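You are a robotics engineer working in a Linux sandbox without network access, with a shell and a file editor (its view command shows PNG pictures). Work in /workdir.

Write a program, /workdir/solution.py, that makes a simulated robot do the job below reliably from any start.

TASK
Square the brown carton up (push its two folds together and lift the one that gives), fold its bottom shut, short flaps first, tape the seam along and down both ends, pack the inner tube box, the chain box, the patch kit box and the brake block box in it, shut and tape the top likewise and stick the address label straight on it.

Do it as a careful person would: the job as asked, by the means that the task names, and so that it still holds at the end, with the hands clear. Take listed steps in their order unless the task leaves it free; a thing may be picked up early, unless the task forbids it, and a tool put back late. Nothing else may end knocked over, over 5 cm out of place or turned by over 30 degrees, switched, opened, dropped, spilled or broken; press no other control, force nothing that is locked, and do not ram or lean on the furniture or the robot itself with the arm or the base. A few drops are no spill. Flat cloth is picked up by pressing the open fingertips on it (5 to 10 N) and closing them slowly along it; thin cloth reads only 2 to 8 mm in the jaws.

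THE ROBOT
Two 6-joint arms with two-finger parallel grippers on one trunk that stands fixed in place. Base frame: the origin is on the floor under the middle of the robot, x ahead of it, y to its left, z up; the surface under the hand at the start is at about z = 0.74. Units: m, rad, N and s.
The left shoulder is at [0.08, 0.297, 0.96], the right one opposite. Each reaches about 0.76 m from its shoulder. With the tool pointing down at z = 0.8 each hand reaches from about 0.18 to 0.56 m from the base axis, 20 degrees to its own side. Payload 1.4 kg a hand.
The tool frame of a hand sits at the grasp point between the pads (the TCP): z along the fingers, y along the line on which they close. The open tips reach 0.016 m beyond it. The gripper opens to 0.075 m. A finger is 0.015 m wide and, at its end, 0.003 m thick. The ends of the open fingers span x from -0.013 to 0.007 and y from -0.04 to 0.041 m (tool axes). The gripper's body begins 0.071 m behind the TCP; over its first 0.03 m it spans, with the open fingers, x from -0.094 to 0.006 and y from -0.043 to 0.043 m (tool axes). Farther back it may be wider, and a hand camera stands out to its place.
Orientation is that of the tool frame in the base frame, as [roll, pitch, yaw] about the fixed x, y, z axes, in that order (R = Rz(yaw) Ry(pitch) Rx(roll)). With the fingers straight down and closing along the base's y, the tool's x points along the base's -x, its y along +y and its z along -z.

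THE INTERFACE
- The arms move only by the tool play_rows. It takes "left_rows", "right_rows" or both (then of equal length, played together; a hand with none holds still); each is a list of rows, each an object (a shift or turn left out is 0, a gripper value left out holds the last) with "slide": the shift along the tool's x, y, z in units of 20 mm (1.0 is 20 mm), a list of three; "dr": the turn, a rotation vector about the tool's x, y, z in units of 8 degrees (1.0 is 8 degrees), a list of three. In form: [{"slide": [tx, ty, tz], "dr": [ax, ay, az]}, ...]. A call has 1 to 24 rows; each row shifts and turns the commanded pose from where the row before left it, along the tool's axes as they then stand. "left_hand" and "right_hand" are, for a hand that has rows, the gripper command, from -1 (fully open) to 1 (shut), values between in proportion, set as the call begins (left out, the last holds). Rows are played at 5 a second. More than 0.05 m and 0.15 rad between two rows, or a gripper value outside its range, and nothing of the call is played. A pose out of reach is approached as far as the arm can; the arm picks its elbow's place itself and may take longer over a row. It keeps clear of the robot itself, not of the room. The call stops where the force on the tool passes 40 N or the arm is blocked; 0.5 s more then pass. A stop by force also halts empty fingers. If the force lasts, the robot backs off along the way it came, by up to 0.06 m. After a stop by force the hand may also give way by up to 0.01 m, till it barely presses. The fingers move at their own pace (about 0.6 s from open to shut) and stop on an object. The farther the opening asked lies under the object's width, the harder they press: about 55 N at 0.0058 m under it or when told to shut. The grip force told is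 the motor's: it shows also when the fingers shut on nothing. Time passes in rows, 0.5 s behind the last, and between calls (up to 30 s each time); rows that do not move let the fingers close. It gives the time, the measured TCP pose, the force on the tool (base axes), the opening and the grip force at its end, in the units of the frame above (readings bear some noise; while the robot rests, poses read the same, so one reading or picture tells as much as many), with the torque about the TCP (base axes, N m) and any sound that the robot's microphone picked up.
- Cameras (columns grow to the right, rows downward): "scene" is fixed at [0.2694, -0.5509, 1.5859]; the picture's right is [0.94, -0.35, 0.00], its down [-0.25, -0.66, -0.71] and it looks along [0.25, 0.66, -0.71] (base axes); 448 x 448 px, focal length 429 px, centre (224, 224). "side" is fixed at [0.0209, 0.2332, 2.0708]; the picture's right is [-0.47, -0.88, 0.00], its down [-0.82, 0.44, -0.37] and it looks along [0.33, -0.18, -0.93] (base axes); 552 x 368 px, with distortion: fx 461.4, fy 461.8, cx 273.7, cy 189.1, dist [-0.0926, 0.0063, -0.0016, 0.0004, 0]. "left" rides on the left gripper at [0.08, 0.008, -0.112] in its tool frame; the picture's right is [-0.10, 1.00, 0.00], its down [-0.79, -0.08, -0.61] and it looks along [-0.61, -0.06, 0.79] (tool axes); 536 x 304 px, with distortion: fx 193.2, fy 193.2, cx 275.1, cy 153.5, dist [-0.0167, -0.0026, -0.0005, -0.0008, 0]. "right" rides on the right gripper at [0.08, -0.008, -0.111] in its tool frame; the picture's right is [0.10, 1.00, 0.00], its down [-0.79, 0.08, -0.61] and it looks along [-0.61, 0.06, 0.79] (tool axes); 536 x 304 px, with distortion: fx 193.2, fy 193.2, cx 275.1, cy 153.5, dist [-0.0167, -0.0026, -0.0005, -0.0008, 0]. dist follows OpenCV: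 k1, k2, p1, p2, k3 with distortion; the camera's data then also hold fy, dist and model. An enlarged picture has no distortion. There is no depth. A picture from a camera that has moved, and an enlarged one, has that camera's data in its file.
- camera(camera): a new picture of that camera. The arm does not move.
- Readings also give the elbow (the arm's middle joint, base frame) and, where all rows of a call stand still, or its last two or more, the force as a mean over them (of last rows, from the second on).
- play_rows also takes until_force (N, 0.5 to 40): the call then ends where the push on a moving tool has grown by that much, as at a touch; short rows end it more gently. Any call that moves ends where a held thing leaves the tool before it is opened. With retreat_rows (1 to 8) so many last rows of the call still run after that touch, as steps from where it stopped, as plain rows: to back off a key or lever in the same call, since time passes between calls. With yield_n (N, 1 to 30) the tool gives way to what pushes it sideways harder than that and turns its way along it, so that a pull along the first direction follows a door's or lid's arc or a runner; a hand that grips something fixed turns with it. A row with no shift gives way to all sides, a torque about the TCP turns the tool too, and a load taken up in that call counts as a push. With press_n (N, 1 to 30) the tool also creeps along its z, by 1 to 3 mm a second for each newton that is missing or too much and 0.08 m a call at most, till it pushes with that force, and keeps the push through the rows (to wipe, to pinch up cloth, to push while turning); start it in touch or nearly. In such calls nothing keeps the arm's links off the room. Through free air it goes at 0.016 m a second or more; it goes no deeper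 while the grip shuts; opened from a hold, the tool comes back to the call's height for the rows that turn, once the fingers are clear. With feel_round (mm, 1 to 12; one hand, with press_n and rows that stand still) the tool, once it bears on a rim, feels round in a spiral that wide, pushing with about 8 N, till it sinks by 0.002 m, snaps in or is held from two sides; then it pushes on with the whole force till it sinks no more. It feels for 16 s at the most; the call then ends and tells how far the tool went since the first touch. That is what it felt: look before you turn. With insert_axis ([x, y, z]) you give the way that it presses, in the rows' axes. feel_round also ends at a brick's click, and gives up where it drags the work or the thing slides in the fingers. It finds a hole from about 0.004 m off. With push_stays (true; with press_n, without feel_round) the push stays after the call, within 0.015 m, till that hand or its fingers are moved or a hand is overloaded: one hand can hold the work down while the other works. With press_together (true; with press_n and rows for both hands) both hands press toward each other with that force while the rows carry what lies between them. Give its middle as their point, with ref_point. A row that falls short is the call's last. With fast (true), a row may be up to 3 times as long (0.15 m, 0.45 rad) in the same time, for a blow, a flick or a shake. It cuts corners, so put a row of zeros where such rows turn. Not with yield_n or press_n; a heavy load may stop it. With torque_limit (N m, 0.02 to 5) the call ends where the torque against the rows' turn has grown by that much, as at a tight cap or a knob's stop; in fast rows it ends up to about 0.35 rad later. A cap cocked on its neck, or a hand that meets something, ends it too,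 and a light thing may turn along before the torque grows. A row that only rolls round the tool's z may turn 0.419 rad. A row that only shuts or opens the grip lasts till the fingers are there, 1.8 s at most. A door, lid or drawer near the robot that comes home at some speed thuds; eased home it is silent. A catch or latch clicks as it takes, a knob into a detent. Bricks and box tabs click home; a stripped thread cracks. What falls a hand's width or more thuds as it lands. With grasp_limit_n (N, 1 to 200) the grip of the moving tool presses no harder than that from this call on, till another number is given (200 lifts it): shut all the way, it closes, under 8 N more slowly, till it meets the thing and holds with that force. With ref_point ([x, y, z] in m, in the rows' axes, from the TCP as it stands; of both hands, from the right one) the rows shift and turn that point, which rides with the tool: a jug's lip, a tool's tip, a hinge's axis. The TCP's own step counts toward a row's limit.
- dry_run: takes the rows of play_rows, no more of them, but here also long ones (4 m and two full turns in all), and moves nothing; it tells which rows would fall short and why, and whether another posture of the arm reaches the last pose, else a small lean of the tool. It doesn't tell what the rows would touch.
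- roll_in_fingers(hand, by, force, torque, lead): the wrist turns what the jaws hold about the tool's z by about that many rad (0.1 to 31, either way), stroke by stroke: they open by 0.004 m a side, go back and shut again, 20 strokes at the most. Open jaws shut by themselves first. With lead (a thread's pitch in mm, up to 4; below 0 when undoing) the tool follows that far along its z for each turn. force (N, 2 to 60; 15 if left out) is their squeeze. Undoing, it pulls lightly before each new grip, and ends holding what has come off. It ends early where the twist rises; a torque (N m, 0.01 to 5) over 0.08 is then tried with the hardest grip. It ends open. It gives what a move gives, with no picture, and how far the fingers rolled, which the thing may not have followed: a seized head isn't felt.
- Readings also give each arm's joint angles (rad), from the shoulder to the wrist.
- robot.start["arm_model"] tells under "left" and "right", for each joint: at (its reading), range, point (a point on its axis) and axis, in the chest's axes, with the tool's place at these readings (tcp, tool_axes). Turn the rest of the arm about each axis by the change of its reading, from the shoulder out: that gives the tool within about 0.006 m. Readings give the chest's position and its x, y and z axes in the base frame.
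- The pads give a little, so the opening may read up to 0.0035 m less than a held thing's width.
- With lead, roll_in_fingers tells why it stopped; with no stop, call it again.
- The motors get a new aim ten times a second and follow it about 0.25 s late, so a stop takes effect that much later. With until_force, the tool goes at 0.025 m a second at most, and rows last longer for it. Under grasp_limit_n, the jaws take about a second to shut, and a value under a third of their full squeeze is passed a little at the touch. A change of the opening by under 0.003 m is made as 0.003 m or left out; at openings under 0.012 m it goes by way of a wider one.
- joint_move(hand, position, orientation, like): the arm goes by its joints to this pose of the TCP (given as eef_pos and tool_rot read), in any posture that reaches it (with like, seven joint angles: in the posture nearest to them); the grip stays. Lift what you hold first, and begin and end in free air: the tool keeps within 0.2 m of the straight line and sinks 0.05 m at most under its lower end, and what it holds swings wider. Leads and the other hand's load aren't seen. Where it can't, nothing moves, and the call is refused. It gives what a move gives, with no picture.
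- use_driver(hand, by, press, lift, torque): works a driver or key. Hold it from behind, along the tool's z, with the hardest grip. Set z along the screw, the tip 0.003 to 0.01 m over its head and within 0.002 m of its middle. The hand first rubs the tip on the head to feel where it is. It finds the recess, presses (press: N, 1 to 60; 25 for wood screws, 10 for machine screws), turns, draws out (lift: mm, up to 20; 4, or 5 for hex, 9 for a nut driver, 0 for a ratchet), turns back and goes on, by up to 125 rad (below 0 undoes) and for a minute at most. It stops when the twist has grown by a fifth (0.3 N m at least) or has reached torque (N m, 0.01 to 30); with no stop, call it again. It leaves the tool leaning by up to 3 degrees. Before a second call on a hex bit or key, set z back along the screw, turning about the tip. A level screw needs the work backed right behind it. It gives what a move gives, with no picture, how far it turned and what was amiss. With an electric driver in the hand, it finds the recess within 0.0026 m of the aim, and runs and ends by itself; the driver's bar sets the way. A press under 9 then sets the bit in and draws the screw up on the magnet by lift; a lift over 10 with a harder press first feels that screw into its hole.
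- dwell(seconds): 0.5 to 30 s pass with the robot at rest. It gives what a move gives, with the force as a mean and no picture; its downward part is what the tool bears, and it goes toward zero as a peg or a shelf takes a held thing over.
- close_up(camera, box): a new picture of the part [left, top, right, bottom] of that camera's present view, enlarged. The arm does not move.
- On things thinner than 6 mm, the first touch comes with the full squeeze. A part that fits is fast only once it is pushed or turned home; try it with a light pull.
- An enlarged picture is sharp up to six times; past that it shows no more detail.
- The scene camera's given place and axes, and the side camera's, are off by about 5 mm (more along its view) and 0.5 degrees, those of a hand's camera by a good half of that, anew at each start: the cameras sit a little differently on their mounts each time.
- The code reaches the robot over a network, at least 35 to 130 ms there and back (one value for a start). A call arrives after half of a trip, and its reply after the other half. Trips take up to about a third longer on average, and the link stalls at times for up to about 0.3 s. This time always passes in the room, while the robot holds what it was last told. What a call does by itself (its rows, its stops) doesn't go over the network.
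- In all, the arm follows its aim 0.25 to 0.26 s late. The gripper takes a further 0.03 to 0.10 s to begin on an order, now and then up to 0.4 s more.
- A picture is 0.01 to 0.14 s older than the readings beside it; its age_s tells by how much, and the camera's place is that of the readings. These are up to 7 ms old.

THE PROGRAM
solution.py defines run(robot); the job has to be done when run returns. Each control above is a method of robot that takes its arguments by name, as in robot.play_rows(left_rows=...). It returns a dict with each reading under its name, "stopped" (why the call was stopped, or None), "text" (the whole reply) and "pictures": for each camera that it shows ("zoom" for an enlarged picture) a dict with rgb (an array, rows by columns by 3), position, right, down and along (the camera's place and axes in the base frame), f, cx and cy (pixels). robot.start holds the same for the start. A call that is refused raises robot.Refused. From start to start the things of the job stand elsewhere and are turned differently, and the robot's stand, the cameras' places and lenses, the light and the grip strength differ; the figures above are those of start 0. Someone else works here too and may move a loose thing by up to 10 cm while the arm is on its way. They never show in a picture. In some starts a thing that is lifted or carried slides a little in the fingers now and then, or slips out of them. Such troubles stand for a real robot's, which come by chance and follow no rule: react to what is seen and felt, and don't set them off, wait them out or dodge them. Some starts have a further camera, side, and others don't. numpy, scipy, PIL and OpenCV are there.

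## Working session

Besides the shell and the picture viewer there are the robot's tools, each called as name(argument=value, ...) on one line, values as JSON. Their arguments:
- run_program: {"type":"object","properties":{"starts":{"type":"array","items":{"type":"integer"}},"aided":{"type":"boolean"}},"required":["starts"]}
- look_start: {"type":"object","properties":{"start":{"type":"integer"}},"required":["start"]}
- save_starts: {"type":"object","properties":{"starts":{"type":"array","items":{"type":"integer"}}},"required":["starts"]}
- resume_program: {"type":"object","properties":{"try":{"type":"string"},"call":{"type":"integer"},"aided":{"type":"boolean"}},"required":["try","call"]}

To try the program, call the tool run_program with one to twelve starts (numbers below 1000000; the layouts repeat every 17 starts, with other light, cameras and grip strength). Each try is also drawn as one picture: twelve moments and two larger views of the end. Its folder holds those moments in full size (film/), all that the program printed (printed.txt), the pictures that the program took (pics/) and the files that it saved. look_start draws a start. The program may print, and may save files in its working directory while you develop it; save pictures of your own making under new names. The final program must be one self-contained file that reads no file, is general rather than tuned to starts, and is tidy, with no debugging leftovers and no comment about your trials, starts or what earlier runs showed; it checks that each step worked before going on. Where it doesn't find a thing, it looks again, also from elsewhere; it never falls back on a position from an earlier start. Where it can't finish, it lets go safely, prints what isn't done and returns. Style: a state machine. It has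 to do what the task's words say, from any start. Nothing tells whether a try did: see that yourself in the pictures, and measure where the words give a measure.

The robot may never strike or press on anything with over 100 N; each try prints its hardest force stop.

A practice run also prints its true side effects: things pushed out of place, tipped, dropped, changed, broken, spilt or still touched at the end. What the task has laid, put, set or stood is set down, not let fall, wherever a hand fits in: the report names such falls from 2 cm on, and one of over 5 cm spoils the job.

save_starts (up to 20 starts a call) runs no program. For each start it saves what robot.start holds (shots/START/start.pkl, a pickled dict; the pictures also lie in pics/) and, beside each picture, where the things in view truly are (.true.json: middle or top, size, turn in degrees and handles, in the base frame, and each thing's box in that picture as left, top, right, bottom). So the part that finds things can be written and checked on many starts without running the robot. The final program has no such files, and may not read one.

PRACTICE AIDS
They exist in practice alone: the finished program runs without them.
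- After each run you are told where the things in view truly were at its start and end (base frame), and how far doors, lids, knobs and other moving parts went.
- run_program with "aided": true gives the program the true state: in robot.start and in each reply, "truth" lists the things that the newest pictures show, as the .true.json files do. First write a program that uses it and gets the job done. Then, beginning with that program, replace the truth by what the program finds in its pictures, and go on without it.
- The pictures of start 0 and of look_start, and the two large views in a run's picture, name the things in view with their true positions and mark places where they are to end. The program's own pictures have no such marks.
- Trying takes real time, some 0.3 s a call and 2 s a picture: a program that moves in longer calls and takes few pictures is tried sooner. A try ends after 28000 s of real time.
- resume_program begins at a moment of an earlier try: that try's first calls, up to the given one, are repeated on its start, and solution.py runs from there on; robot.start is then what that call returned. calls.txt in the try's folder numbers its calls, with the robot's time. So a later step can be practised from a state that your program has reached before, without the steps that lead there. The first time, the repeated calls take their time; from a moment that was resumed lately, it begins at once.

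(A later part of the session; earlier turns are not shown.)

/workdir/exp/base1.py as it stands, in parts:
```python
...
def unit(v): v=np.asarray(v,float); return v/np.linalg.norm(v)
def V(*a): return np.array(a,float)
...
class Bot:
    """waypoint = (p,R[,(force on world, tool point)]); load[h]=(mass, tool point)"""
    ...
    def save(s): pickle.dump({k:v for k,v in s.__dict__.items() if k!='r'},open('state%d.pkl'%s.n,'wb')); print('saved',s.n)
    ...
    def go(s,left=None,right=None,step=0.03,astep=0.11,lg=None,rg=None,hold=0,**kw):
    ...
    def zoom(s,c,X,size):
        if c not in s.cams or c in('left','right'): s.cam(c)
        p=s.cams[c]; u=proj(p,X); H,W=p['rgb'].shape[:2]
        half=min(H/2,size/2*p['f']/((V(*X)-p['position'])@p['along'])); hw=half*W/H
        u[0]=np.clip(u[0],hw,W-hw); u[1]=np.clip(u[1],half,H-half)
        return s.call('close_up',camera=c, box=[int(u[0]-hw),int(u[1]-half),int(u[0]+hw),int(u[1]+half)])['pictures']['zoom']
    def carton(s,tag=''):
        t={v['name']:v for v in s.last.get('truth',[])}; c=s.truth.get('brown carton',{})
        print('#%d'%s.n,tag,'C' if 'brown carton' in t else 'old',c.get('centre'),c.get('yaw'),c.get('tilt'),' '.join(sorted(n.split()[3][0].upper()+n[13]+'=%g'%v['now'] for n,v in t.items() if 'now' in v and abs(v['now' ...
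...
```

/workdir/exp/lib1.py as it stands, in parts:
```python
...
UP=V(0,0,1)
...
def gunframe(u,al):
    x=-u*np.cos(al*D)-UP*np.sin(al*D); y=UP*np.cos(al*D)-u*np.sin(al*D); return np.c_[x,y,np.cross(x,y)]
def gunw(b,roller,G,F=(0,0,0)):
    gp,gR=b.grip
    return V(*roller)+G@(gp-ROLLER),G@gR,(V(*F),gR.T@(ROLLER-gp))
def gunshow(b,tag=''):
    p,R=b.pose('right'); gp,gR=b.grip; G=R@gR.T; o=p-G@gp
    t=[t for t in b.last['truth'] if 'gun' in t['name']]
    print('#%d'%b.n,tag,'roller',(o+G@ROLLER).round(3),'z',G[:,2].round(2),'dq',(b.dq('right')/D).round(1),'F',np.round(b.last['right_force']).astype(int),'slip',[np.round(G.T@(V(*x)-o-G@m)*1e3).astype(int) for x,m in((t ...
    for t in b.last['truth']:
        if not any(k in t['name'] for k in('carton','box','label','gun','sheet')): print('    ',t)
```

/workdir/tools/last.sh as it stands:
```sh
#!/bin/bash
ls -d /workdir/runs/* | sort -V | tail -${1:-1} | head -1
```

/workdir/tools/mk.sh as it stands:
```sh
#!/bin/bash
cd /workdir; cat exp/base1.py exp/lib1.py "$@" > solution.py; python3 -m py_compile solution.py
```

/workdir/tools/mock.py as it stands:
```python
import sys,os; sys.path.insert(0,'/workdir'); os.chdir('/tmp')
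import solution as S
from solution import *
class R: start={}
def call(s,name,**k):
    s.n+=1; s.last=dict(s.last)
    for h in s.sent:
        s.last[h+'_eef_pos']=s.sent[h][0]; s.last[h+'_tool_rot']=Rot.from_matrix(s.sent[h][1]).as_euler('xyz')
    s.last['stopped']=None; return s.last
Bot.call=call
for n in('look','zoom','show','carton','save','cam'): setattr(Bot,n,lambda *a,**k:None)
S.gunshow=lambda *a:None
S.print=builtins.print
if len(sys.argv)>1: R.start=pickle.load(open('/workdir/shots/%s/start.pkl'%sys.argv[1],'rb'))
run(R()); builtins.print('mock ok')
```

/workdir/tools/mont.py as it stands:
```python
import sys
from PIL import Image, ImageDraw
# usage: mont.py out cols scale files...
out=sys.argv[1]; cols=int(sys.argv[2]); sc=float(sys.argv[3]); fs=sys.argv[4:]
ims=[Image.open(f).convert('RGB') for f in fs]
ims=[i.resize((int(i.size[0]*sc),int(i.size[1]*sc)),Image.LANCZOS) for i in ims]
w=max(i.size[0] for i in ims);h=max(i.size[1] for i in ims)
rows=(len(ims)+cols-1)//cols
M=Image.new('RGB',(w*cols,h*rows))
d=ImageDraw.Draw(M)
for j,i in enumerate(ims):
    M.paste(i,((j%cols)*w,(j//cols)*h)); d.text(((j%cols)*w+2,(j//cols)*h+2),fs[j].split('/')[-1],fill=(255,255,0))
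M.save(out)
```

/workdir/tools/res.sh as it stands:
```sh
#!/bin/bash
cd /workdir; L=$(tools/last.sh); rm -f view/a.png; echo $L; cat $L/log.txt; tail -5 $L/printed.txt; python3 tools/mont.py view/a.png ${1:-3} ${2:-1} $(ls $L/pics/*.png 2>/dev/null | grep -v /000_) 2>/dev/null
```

resume_program(try="024_start14", call=8, aided=true)

```text
start 14: the program ran to its end; ended at 31 s after 12 calls; force stops 0; side effects: spares carton left is still touched; spares gun is still touched; picture: runs/025_start14/film.png
truly, at the start (base frame, m): brown carton middle [0.4, -0.04, 0.742], turned -90.0 degrees; inner tube box middle [0.32, 0.155, 0.761], turned 2.0 degrees; brown carton inside top [0.355, -0.04, 0.823], turned -90.0 degrees; chain box middle [0.298, 0.248, 0.755], turned 59.0 degrees; patch kit box middle [0.45, 0.15, 0.752], turned -93.0 degrees; brake block box middle [0.423, 0.265, 0.755], turned -76.0 degrees; address label middle [0.575, 0.19, 0.815], turned -90.0 degrees; brown carton left bottom flap middle [0.313, -0.01, 0.748], turned to 0.0 degrees (shut 90.0, open 0.0); brown carton front bottom flap middle [0.309, -0.04, 0.742], turned to 0.0 degrees (shut 90.0, open 0.0); brown carton back bottom flap middle [0.309, -0.2, 0.751], turned to 0.0 degrees (shut 90.0, open 0.0); brown carton left wall middle [0.4, -0.01, 0.748], turned to 2.0 degrees (shut 90.0, open 0.0); brown carton right bottom flap middle [0.312, -0.23, 0.745], turned to -0.0 degrees (shut 90.0, open 0.0); brown carton back wall middle [0.4, -0.2, 0.751], turned to 178.0 degrees (shut 90.0, open 0.0); brown carton right wall middle [0.4, -0.23, 0.745], turned to 2.0 degrees (shut 90.0, open 0.0); brown carton left top flap middle [0.487, -0.01, 0.748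], turned to 0.0 degrees (shut 90.0, open 0.0); brown carton front top flap middle [0.491, -0.04, 0.742], turned to 0.0 degrees (shut 90.0, open 0.0)
truly, at the end (base frame, m): brown carton middle [0.4, -0.041, 0.742], turned -90.0 degrees; inner tube box middle [0.32, 0.155, 0.761], turned 2.0 degrees; brown carton inside top [0.355, -0.041, 0.823], turned -90.0 degrees; chain box middle [0.298, 0.248, 0.755], turned 59.0 degrees; patch kit box middle [0.45, 0.15, 0.752], turned -93.0 degrees; brake block box middle [0.423, 0.265, 0.755], turned -76.0 degrees; address label middle [0.575, 0.19, 0.815], turned -90.0 degrees; brown carton left wall middle [0.4, -0.011, 0.748], turned to 2.0 degrees (shut 90.0, open 0.0); red tape gun middle [0.325, -0.117, 0.957], turned 2.0 degrees; brown carton left bottom flap middle [0.312, -0.011, 0.748], turned to 0.0 degrees (shut 90.0, open 0.0); brown carton left top flap middle [0.487, -0.011, 0.748], turned to 0.2 degrees (shut 90.0, open 0.0); brown carton front bottom flap middle [0.309, -0.041, 0.742], turned to 0.0 degrees (shut 90.0, open 0.0); brown carton front top flap middle [0.491, -0.041, 0.742], turned to 0.0 degrees (shut 90.0, open 0.0); brown carton back wall middle [0.4, -0.201, 0.751], turned to 178.0 degrees (shut 90.0, open 0.0); brown carton back bottom flap middle [0.309, -0.201, 0.751], turned to 0.0 degrees (shut 90.0, open 0.0); brown carton back top flap middle [0.491, -0.201, 0.751], turned to 0.5 degrees (shut 90.0, open 0.0)
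truly, parts that move: brown carton left bottom flap turns from 90 (shut) to 0 (open) degrees: 0 at the start, 0 to 0 on the way, 0 at the end; brown carton front bottom flap turns from 90 (shut) to 0 (open) degrees: 0 at the start, 0 to 0 on the way, 0 at the end; brown carton back bottom flap turns from 90 (shut) to 0 (open) degrees: 0 at the start, 0 to 0 on the way, 0 at the end; brown carton left wall turns from 90 (shut) to 0 (open) degrees: 2 at the start, 2 to 2 on the way, 2 at the end; brown carton right bottom flap turns from 90 (shut) to 0 (open) degrees: -0 at the start, -0 to -0 on the way, -0 at the end; brown carton back wall turns from 90 (shut) to 0 (open) degrees: 178 at the start, 178 to 178 on the way, 178 at the end; brown carton right wall turns from 90 (shut) to 0 (open) degrees: 2 at the start, 2 to 2 on the way, 2 at the end; brown carton left top flap turns from 90 (shut) to 0 (open) degrees: 0 at the start, 0 to 0.2 on the way, 0.2 at the end
```

```bash
cd /workdir; tools/res.sh 3 1
```

```text
/workdir/runs/025_start14
#10  roller [ 0.492 -0.108  0.778] z [ 0.08 -1.    0.02] dq [-0.  -0.3  0.4  3.2 -3.4  0.6] F [ 0 -1 -1] slip [array([ 0,  0, -2]), array([-1,  0, -2])]
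#12  roller [ 0.493 -0.102  0.762] z [ 0.09 -1.   -0.  ] dq [-0.1 -0.6 -0.2 -2.   2.8 -0.5] F [-1 -1  8] slip [array([-3,  1, -4]), array([-3,  1, -3])]
time_s: 23.0
left_eef_pos: [0.3922, 0.0276, 0.7613
saved 12
#14  roller [ 0.48  -0.103  0.762] z [ 0.1 -1.   0. ] dq [-0.1 -0.3 -0.  -3.6  2.8 -1.2] F [5 1 2] slip [array([-2,  2, -4]), array([-3,  1, -3])]
#14  C [0.4, -0.041, 0.742] -90.0 0 Wb=178 Wl=2 Wr=2
#15  roller [ 0.451 -0.107  0.762] z [ 0.1  -1.    0.01] dq [-0.1 -0.3 -0.1 -3.3  2.7 -1.6] F [5 0 3] slip [array([-2,  1, -6]), array([-3,  1, -5])]
#15  C [0.4, -0.041, 0.742] -90.0 0 Wb=178 Wl=2 Wr=2
#16  roller [ 0.402 -0.112  0.763] z [ 0.1  -1.    0.01] dq [-0.2 -0.2 -0.2 -3.2  2.7 -1.5] F [4 1 3] slip [array([-2,  1, -5]), array([-3,  0, -5])]
#16  C [0.4, -0.041, 0.742] -90.0 0 Wb=178 Wl=2
#18  roller [ 0.353 -0.124  0.809] z [ 0.07 -1.    0.03] dq [-0.1  0.3  0.2  1.  -3.6  1.1] F [ 3  0 -4] slip [array([-1, -1, -5]), array([-1, -1, -4])]
#18  C [0.4, -0.041, 0.742] -90.0 0 Wb=178 Wl=2
saved 20
```

View /workdir/view/a.png

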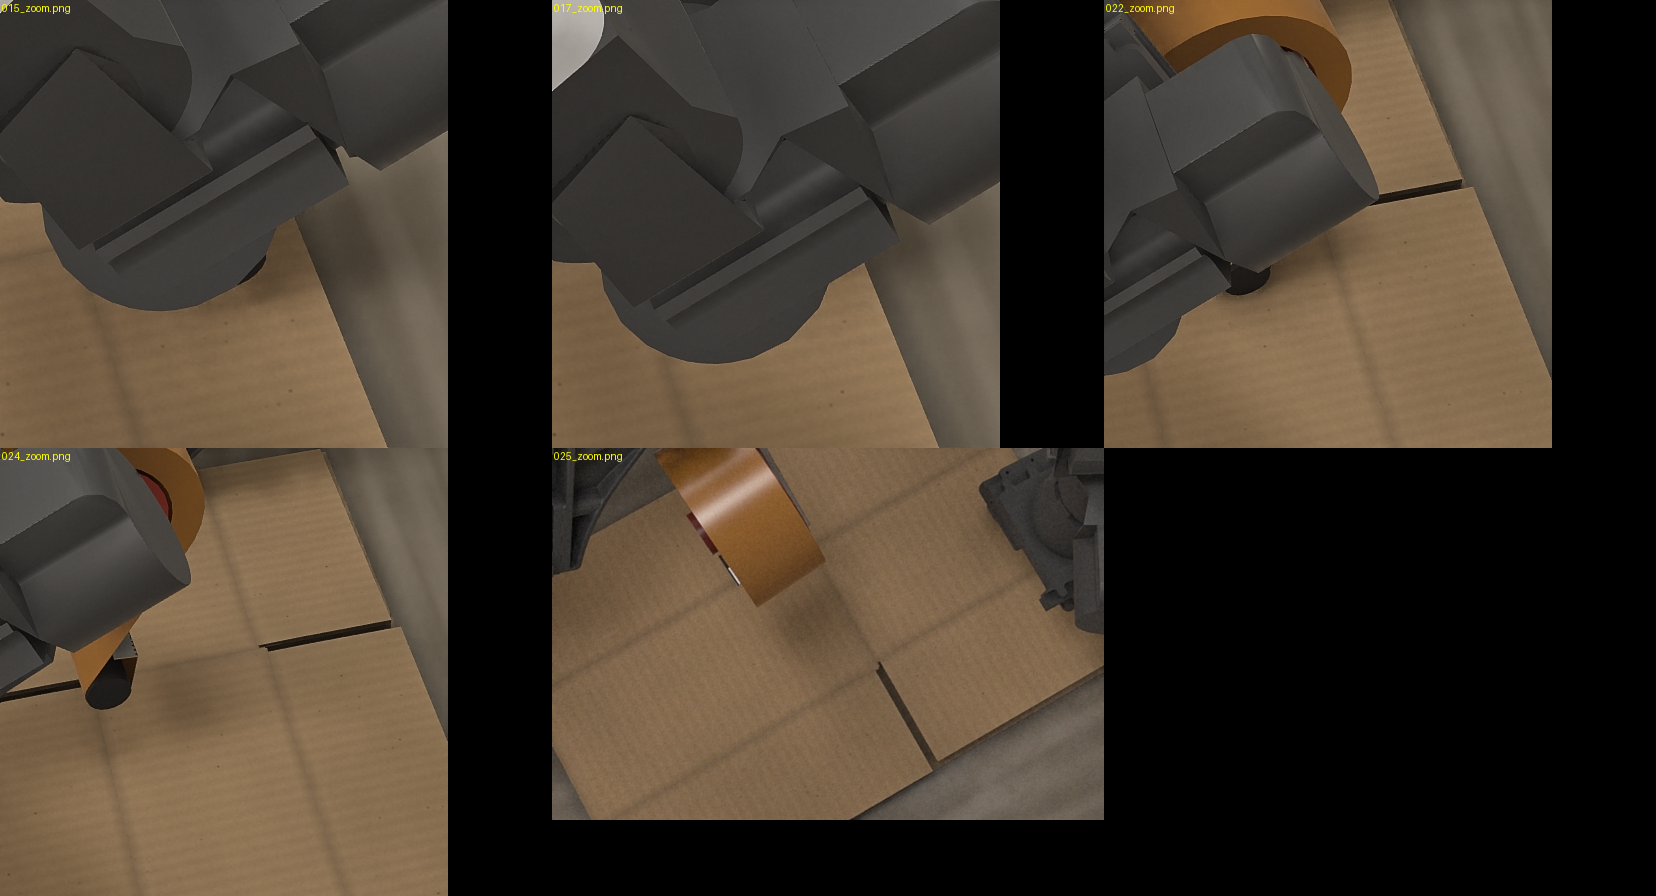

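```bash
cd /workdir; cat > exp/e9.py <<'E'
def run(robot):
    b=Bot(robot,'/workdir/runs/025_start14/state20.pkl')
    u=-unit([1,.1,0]); P=V(.44,-.13,.7646); G=gunframe(u,65)
    b.go(right=gunw(b,P+.02*UP,G))
    for s,F in((0,8),(.02,12),(.04,16),(.06,20)):
        b.go(right=gunw(b,P+s*u,G,(0,0,-F)),step=.01,hold=5); gunshow(b,F)
        b.go(right=gunw(b,P+(s+.02)*u,G,(0,0,-F)),step=.005); gunshow(b)
    b.go(right=gunw(b,P+.13*u+.05*UP,G),step=.01); gunshow(b); b.carton()
    b.zoom('scene',P+.08*u,.25); b.zoom('side',P+.08*u,.25); b.save()
E
tools/mk.sh exp/e9.py; python3 tools/mock.py
```

```text
mock ok
```

resume_program(try="025_start14", call=20, aided=true)

```text
start 14: the program ran to its end; ended at 50 s after 12 calls; force stops 0; side effects: spares carton left is still touched; spares gun is still touched; picture: runs/026_start14/film.png
truly, at the start (base frame, m): brown carton middle [0.4, -0.04, 0.742], turned -90.0 degrees; inner tube box middle [0.32, 0.155, 0.761], turned 2.0 degrees; brown carton inside top [0.355, -0.04, 0.823], turned -90.0 degrees; chain box middle [0.298, 0.248, 0.755], turned 59.0 degrees; patch kit box middle [0.45, 0.15, 0.752], turned -93.0 degrees; brake block box middle [0.423, 0.265, 0.755], turned -76.0 degrees; address label middle [0.575, 0.19, 0.815], turned -90.0 degrees; brown carton left bottom flap middle [0.313, -0.01, 0.748], turned to 0.0 degrees (shut 90.0, open 0.0); brown carton front bottom flap middle [0.309, -0.04, 0.742], turned to 0.0 degrees (shut 90.0, open 0.0); brown carton back bottom flap middle [0.309, -0.2, 0.751], turned to 0.0 degrees (shut 90.0, open 0.0); brown carton left wall middle [0.4, -0.01, 0.748], turned to 2.0 degrees (shut 90.0, open 0.0); brown carton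 right bottom flap middle [0.312, -0.23, 0.745], turned to -0.0 degrees (shut 90.0, open 0.0); brown carton back wall middle [0.4, -0.2, 0.751], turned to 178.0 degrees (shut 90.0, open 0.0); brown carton right wall middle [0.4, -0.23, 0.745], turned to 2.0 degrees (shut 90.0, open 0.0); brown carton left top flap middle [0.487, -0.01, 0.748], turned to 0.0 degrees (shut 90.0, open 0.0); brown carton front top flap middle [0.491, -0.04, 0.742], turned to 0.0 degrees (shut 90.0, open 0.0)
truly, at the end (base frame, m): brown carton middle [0.4, -0.042, 0.742], turned -90.0 degrees; inner tube box middle [0.32, 0.155, 0.761], turned 2.0 degrees; brown carton inside top [0.355, -0.042, 0.823], turned -90.0 degrees; chain box middle [0.298, 0.248, 0.755], turned 59.0 degrees; patch kit box middle [0.45, 0.15, 0.752], turned -93.0 degrees; brake block box middle [0.423, 0.265, 0.755], turned -76.0 degrees; address label middle [0.575, 0.19, 0.815], turned -90.0 degrees; brown carton left wall middle [0.4, -0.012, 0.748], turned to 2.0 degrees (shut 90.0, open 0.0); red tape gun middle [0.294, -0.145, 0.956], turned 2.0 degrees; brown carton left bottom flap middle [0.312, -0.012, 0.748], turned to 0.0 degrees (shut 90.0, open 0.0); brown carton left top flap middle [0.487, -0.012, 0.748], turned to 0.2 degrees (shut 90.0, open 0.0); brown carton front bottom flap middle [0.308, -0.042, 0.742], turned to 0.0 degrees (shut 90.0, open 0.0); brown carton front top flap middle [0.491, -0.042, 0.742], turned to 0.0 degrees (shut 90.0, open 0.0); brown carton back wall middle [0.4, -0.202, 0.751], turned to 178.0 degrees (shut 90.0, open 0.0); brown carton back bottom flap middle [0.308, -0.202, 0.751], turned to 0.5 degrees (shut 90.0, open 0.0); brown carton back top flap middle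 [0.491, -0.202, 0.751], turned to 0.5 degrees (shut 90.0, open 0.0)
truly, parts that move: brown carton left bottom flap turns from 90 (shut) to 0 (open) degrees: 0 at the start, 0 to 0 on the way, 0 at the end; brown carton front bottom flap turns from 90 (shut) to 0 (open) degrees: 0 at the start, 0 to 0 on the way, 0 at the end; brown carton back bottom flap turns from 90 (shut) to 0 (open) degrees: 0 at the start, 0 to 0.5 on the way, 0.5 at the end; brown carton left wall turns from 90 (shut) to 0 (open) degrees: 2 at the start, 2 to 2 on the way, 2 at the end; brown carton right bottom flap turns from 90 (shut) to 0 (open) degrees: -0 at the start, -0 to -0 on the way, -0 at the end; brown carton back wall turns from 90 (shut) to 0 (open) degrees: 178 at the start, 178 to 178 on the way, 178 at the end; brown carton right wall turns from 90 (shut) to 0 (open) degrees: 2 at the start, 2 to 2 on the way, 2 at the end; brown carton left top flap turns from 90 (shut) to 0 (open) degrees: 0 at the start, 0 to 0.2 on the way, 0.2 at the end
```

```bash
cd /workdir; tools/res.sh 3 .8
```

```text
/workdir/runs/026_start14
#22 8 roller [ 0.43  -0.131  0.761] z [ 0.09 -1.    0.  ] dq [ 0.1 -0.8 -0.1 -1.7  4.6 -0.2] F [ 0 -1 11] slip [array([-4,  1, -5]), array([-4,  0, -4])]
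#23  roller [ 0.422 -0.133  0.761] z [ 0.1  -1.    0.01] dq [ 0.1 -0.2 -0.4 -3.3  4.5 -1.1] F [4 1 5] slip [array([-3,  2, -5]), array([-4,  1, -4])]
#24 12 roller [ 0.42  -0.134  0.76 ] z [ 0.1  -1.    0.01] dq [ 0.1 -0.6 -0.4 -5.1  7.8 -1.8] F [ 0  1 12] slip [array([-4,  3, -6]), array([-4,  1, -5])]
#25  roller [ 0.405 -0.137  0.76 ] z [ 0.1  -0.99  0.01] dq [-0.1 -0.2 -0.7 -5.3  7.8 -2.5] F [4 1 9] slip [array([-4,  3, -6]), array([-4,  0, -5])]
#26 16 roller [ 0.404 -0.139  0.759] z [ 0.1  -0.99  0.02] dq [-0.3 -0.6 -0.9 -6.5 11.1 -3.8] F [ 2  2 12] slip [array([-5,  4, -7]), array([-4,  1, -4])]
#27  roller [ 0.385 -0.141  0.758] z [ 0.1  -0.99  0.02] dq [-0.2 -0.6 -0.4 -7.1 11.  -3.6] F [ 3  1 13] slip [array([-4,  5, -6]), array([-4,  0, -4])]
#28 20 roller [ 0.381 -0.142  0.756] z [ 0.1  -0.99  0.02] dq [-0.2 -1.  -0.5 -8.3 14.3 -4.4] F [ 1  1 15] slip [array([-6,  7, -6]), array([-5,  1, -4])]
#29  roller [ 0.364 -0.146  0.755] z [ 0.1  -0.99  0.03] dq [-0.1 -0.7 -0.6 -8.6 13.9 -3.8] F [ 3  2 14] slip [array([-6,  8, -6]), array([-5,  2, -3])]
#30  roller [ 0.308 -0.155  0.805] z [ 0.09 -1.    0.04] dq [-0.4  0.5  0.2  1.  -4.3  0.2] F [ 1  1 -6] slip [array([-1, -1, -5]), array([-1, -2, -4])]
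#30  C [0.4, -0.042, 0.742] -90.0 0 Wb=178 Wl=2
saved 32
```

View /workdir/view/a.png

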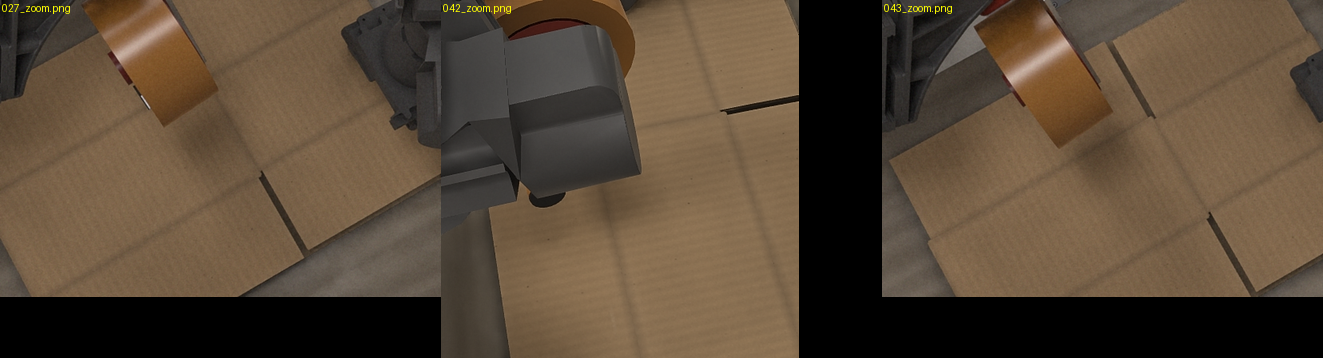

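```bash
cd /workdir && ls exp tools && wc -l exp/*.py
```

```text
exp:
base0.py
base1.py
calfit.py
calfit2.py
e1.py
e2.py
e3.py
e4.py
e5.py
e6.py
e7.py
e8.py
e9.py
gunrect.py
lay.py
lib1.py

tools:
last.sh
mk.sh
mock.py
mont.py
res.sh
  139 exp/base0.py
  154 exp/base1.py
   61 exp/calfit.py
   40 exp/calfit2.py
   34 exp/e1.py
   24 exp/e2.py
   17 exp/e3.py
   14 exp/e4.py
   10 exp/e5.py
   14 exp/e6.py
   18 exp/e7.py
   14 exp/e8.py
    9 exp/e9.py
   18 exp/gunrect.py
   22 exp/lay.py
   61 exp/lib1.py
  649 total
```

```bash
cd /workdir && cat exp/base1.py
```

```text
import numpy as np, json, pickle, time
from scipy.spatial.transform import Rotation as Rot
np.set_printoptions(precision=4, suppress=True, linewidth=160)
D=np.pi/180
import builtins
def print(*a):
    if LOG[0]:
        with open('log.txt','a') as f: builtins.print(*a,file=f)
    else: builtins.print(*a)
LOG=[False]
def rv(v): return Rot.from_rotvec(np.asarray(v,float)).as_matrix()
def logR(R): return Rot.from_matrix(R).as_rotvec()
def Rz(a): return rv([0,0,a])
def Ry(a): return rv([0,a,0])
def Rx(a): return rv([a,0,0])
def unit(v): v=np.asarray(v,float); return v/np.linalg.norm(v)
def V(*a): return np.array(a,float)
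DOWN=np.diag([-1.,1,-1])
def frame(z,x):
    z=unit(z); x=unit(np.asarray(x,float)-z*(z@np.asarray(x,float))); return np.c_[x,np.cross(z,x),z]
LO=V(-2.58,-1.536,0.035,-1.536,-1.536,-2.059); HI=V(2.58,2.059,3.054,1.536,1.536,2.059)
def ik(hand,p,R):
    """returns q (yaw,sh,el,pitch,side,roll), margin (rad; <0 unreachable), points"""
    b=V(0.06,0.3 if hand=='left' else -0.3,0.96)
    W=p-0.044*R[:,0]-0.1662*R[:,2]
    d=W-b; q1=np.arctan2(d[1],d[0]); e=V(np.cos(q1),np.sin(q1),0); n=V(-e[1],e[0],0)
    z=R[:,2]; q5=np.arcsin(np.clip(z@n,-1,1))
    th=np.arctan2(z@e,z[2])
    if th<-0.5: th+=2*np.pi
    l4=e*np.sin(th)+V(0,0,np.cos(th))
    x0=np.cross(n,l4); q6=np.arctan2(np.cross(x0,R[:,0])@z,x0@R[:,0])
    J4=W-0.0741*l4; r=(J4-b)@e-0.02; h=J4[2]-0.96; L=np.hypot(r,h)
    c=(L*L-0.264**2-0.2523**2)/(2*0.264*0.2523); over=max(0,c-0.995)
    a=np.arccos(np.clip(c,-1,1)); q3=a+0.2402
    q2=np.arctan2(r,h)-np.arctan2(0.2523*np.sin(a),0.264+0.2523*np.cos(a))
    q=V(q1,q2,q3,th-q2-q3,q5,q6)
    m=min((q-LO).min(),(HI-q).min(),a-0.1-over*3)
    S=b+0.02*e; E=S+0.264*(e*np.sin(q2)+V(0,0,np.cos(q2)))
    return q,m,(S,E,J4,W)
def proj(p,X):
    d=np.array(X,float)-p['position']; z=d@p['along']
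    x,y=d@p['right']/z, d@p['down']/z
    if 'dist' in p:
        k=p['dist']; r2=x*x+y*y; s=1+k[0]*r2+k[1]*r2*r2; x,y=x*s,y*s
    return np.stack([p['cx']+p['f']*x,p['cy']+p['f']*y],-1)
def fk(h,q):
    b=V(0.06,0.3 if h=='left' else -0.3,0.96); e=V(np.cos(q[0]),np.sin(q[0]),0); n=V(-e[1],e[0],0); up=V(0,0,1)
    dr=lambda a:e*np.sin(a)+up*np.cos(a)
    S=b+.02*e; E=S+.264*dr(q[1]); J4=E+.2523*dr(q[1]+q[2]-.2402); l4=dr(q[1]+q[2]+q[3]); W=J4+.0741*l4
    x0=np.cross(n,l4); z=l4*np.cos(q[4])+n*np.sin(q[4]); x=x0*np.cos(q[5])+np.cross(z,x0)*np.sin(q[5])
    A=np.array([up,n,n,n,-x0,z]); P=np.array([b,S,E,J4,W,W])
    masses=[(1,1.47,(S+E)/2),(2,.98,(E+J4)/2),(3,.47,W-.05*x0),(4,.35,W+.03*z),(5,.6,W+.09*z+.004*x)]
    tau=np.array([sum(A[j]@np.cross(c-P[j],V(0,0,-9.81*m)) for k,m,c in masses if k>=j) for j in range(6)])
    return W+.044*x+.1662*z,np.c_[x,np.cross(z,x),z],A,P,tau
COMP=V(0,.0004,.0014,.006,.006,0)
CAL={'right':(V(-.6,-.1,-.1,-1.2,2.1,-1.2)*D,V(-.002,-.002,0)),'left':(V(.6,.1,-.2,2.9,-1.3,-1.4)*D,V(.014,.004,0))}

K=V(250,200,200,10,11,10)
def tip(p,R,F=None): return (V(*p)-R@V(0,0,.016),R)+(() if F is None else ((V(*F),V(0,0,.016)),))
class Bot:
    """waypoint = (p,R[,(force on world, tool point)]); load[h]=(mass, tool point)"""
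    def __init__(s,robot,state=None):
        LOG[0]=True; s.r=robot; s.last=robot.start; s.truth={}; s.n=0; s.data=[]
        if state: s.__dict__.update(pickle.load(open(state,'rb')))
        s.note(robot.start)
        if state: return
        s.cmd={h:s.pose(h) for h in('left','right')}; s.bias={h:np.zeros(6) for h in s.cmd}; s.load={}; s.sent={h:s.read(h) for h in s.cmd}
        s.cams={c:p for c,p in robot.start.get('pictures',{}).items() if c in('scene','side')}
    def save(s): pickle.dump({k:v for k,v in s.__dict__.items() if k!='r'},open('state%d.pkl'%s.n,'wb')); print('saved',s.n)
    def note(s,r):
        if 'left_eef_pos' in r: s.last=r
        for t in r.get('truth') or []: s.truth[t['name']]=t
        return r
    def read(s,h): return V(*s.last[h+'_eef_pos']),Rot.from_euler('xyz',s.last[h+'_tool_rot']).as_matrix()
    def pose(s,h):
        q=ik(h,*s.read(h))[0]; q=q+CAL[h][0]+COMP*fk(h,q)[4]; p,R=fk(h,q)[:2]; return p+CAL[h][1],R
    def tq(s,h,p,R,F,at):
        q=ik(h,p-CAL[h][1],R)[0]; p0,_,A,P,_=fk(h,q); return np.cross(A,p0+R@at-P)@F
    def raw(s,h,p,R,bias):
        q,m,_=ik(h,p-CAL[h][1],R); q=q-CAL[h][0]-COMP*fk(h,q)[4]+bias
        if min(m+.15,(q-LO).min(),(HI-q).min())<0.0: print('LIMIT',h,p,q); raise SystemExit
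        return fk(h,q)[:2]
    def call(s,name,**k):
        s.n+=1; r=s.note(getattr(s.r,name)(**k))
        known=('time_s','left_','right_','chest','left joints','right joints','stops so far','hardest press','stopped')
        ex=[l for l in r['text'].split('\n') if l and not l.startswith(known) and 'times; it has' not in l and l!='taken']
        if ex or r['stopped']: print('   #%d'%s.n,r['stopped'],ex)
        return r
    def go(s,left=None,right=None,step=0.03,astep=0.11,lg=None,rg=None,hold=0,**kw):
        W={h:(w if isinstance(w,list) else [w]) for h,w in(('left',left),('right',right)) if w is not None}
        for h,g in(('left',lg),('right',rg)):
            if g is not None and h not in W: W[h]=[None]
        N=max(len(w) for w in W.values()); P={h:[] for h in W}; cur={h:s.cmd[h]+(s.bias[h],) for h in W}
        for i in range(N):
            nxt={}; n=1
            for h in W:
                p,R,bi=cur[h]; w=W[h][i] if i<len(W[h]) else None
                if w is None: nxt[h]=cur[h]; continue
                p1=p if w[0] is None else V(*w[0]); R1=R if w[1] is None else w[1]
                b1=s.tq(h,p1,R1,*w[2])/K if len(w)>2 else np.zeros(6)
                nxt[h]=(p1,R1,b1); db=np.linalg.norm(b1-bi)
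                n=max(n,int(np.ceil(max((np.linalg.norm(p1-p)+.1*db)/step,(np.linalg.norm(logR(R.T@R1))+db)/astep)-1e-6)))
            for h in W:
                (p,R,b0),(p1,R1,b1)=cur[h],nxt[h]; w=logR(R.T@R1)
                P[h]+=[(p+(p1-p)*k/n,R@rv(w*k/n),b0+(b1-b0)*k/n) for k in range(1,n+1)]
            cur=nxt
        for h in W: P[h]+=[P[h][-1]]*hold
        n=len(P[h])
        for i in range(0,n,24):
            a=dict(kw)
            for h in W:
                rows=[];p,R=s.sent[h]
                for w in P[h][i:i+24]:
                    lb=s.tq(h,w[0],w[1],V(0,0,9.81*s.load[h][0]),s.load[h][1])/K if h in s.load else 0
                    p1,R1=s.raw(h,w[0],w[1],w[2]+lb)
                    rows.append({'slide':(R.T@(p1-p)/0.02).tolist(),'dr':(logR(R.T@R1)/(8*D)).tolist()}); p,R=p1,R1
                s.cmd[h]=w[:2]; s.bias[h]=w[2]; s.sent[h]=(p,R); a[h+'_rows']=rows
                g=lg if h=='left' else rg
                if g is not None: a[h+'_hand']=float(np.clip(1-2*g/0.075,-1,1))
            r=s.call('play_rows',**a)
            if r['stopped']:
                for h in W: s.cmd[h]=s.pose(h); s.sent[h]=s.read(h); s.bias[h]=np.zeros(6)
                if 'until_force' not in kw: s.look(); raise SystemExit
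                break
        for h in W:
            q=ik(h,*s.read(h))[0]; p0,_,A,Pp,_=fk(h,q)
            s.data.append((s.dq(h),np.cross(A,p0-Pp)@V(*r[h+'_force'])+A@V(*r[h+'_wrist_torque'])))
        return r
    def dq(s,h): return (ik(h,*s.read(h))[0]-ik(h,*s.sent[h])[0])
    def show(s,tag='',hands=('left','right')):
        for h in hands:
            p,R=s.pose(h); c,C=s.cmd[h]
            print('#%d'%s.n,tag,h[0],p.round(3),'err',np.round((p-c)*1e3).astype(int),'dq',(s.dq(h)/D).round(1),'F',np.round(s.last[h+'_force']).astype(int),'w',s.last[h+'_gripper_width'])
    def cam(s,c):
        r=s.call('camera',camera=c); s.cams[c]=r['pictures'][c]; return r['pictures'][c]
    def look(s,X=(.4,-.1,.82),size=.5):
        for c in('scene','side'): s.zoom(c,X,size)
    def zoom(s,c,X,size):
        if c not in s.cams or c in('left','right'): s.cam(c)
        p=s.cams[c]; u=proj(p,X); H,W=p['rgb'].shape[:2]
        half=min(H/2,size/2*p['f']/((V(*X)-p['position'])@p['along'])); hw=half*W/H
        u[0]=np.clip(u[0],hw,W-hw); u[1]=np.clip(u[1],half,H-half)
        return s.call('close_up',camera=c, box=[int(u[0]-hw),int(u[1]-half),int(u[0]+hw),int(u[1]+half)])['pictures']['zoom']
    def carton(s,tag=''):
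        t={v['name']:v for v in s.last.get('truth',[])}; c=s.truth.get('brown carton',{})
        print('#%d'%s.n,tag,'C' if 'brown carton' in t else 'old',c.get('centre'),c.get('yaw'),c.get('tilt'),' '.join(sorted(n.split()[3][0].upper()+n[13]+'=%g'%v['now'] for n,v in t.items() if 'now' in v and abs(v['now'])>.5)))
MNT={'right':(V(-.007,-.0032,.0039),V(.3,0,.1)*D),'left':(V(-.0017,0,.0002),V(0,.2,0)*D)}
def truecam(b,h,p):
    p0,R0=b.read(h); p1,R1=b.pose(h); q=dict(p)
    q['position']=p1+R1@(R0.T@(p['position']-p0)+MNT[h][0])
    for k in('right','down','along'): q[k]=R1@rv(MNT[h][1])@R0.T@p[k]
    return q
def aim(cam,X,roll=0,ref=(-1,0,-.5),up=20):
    R=frame(V(*X)-V(*cam),ref)@Rz(roll*D)@Ry(up*D); return V(*cam)-R@V(.08,0,-.111),R
```

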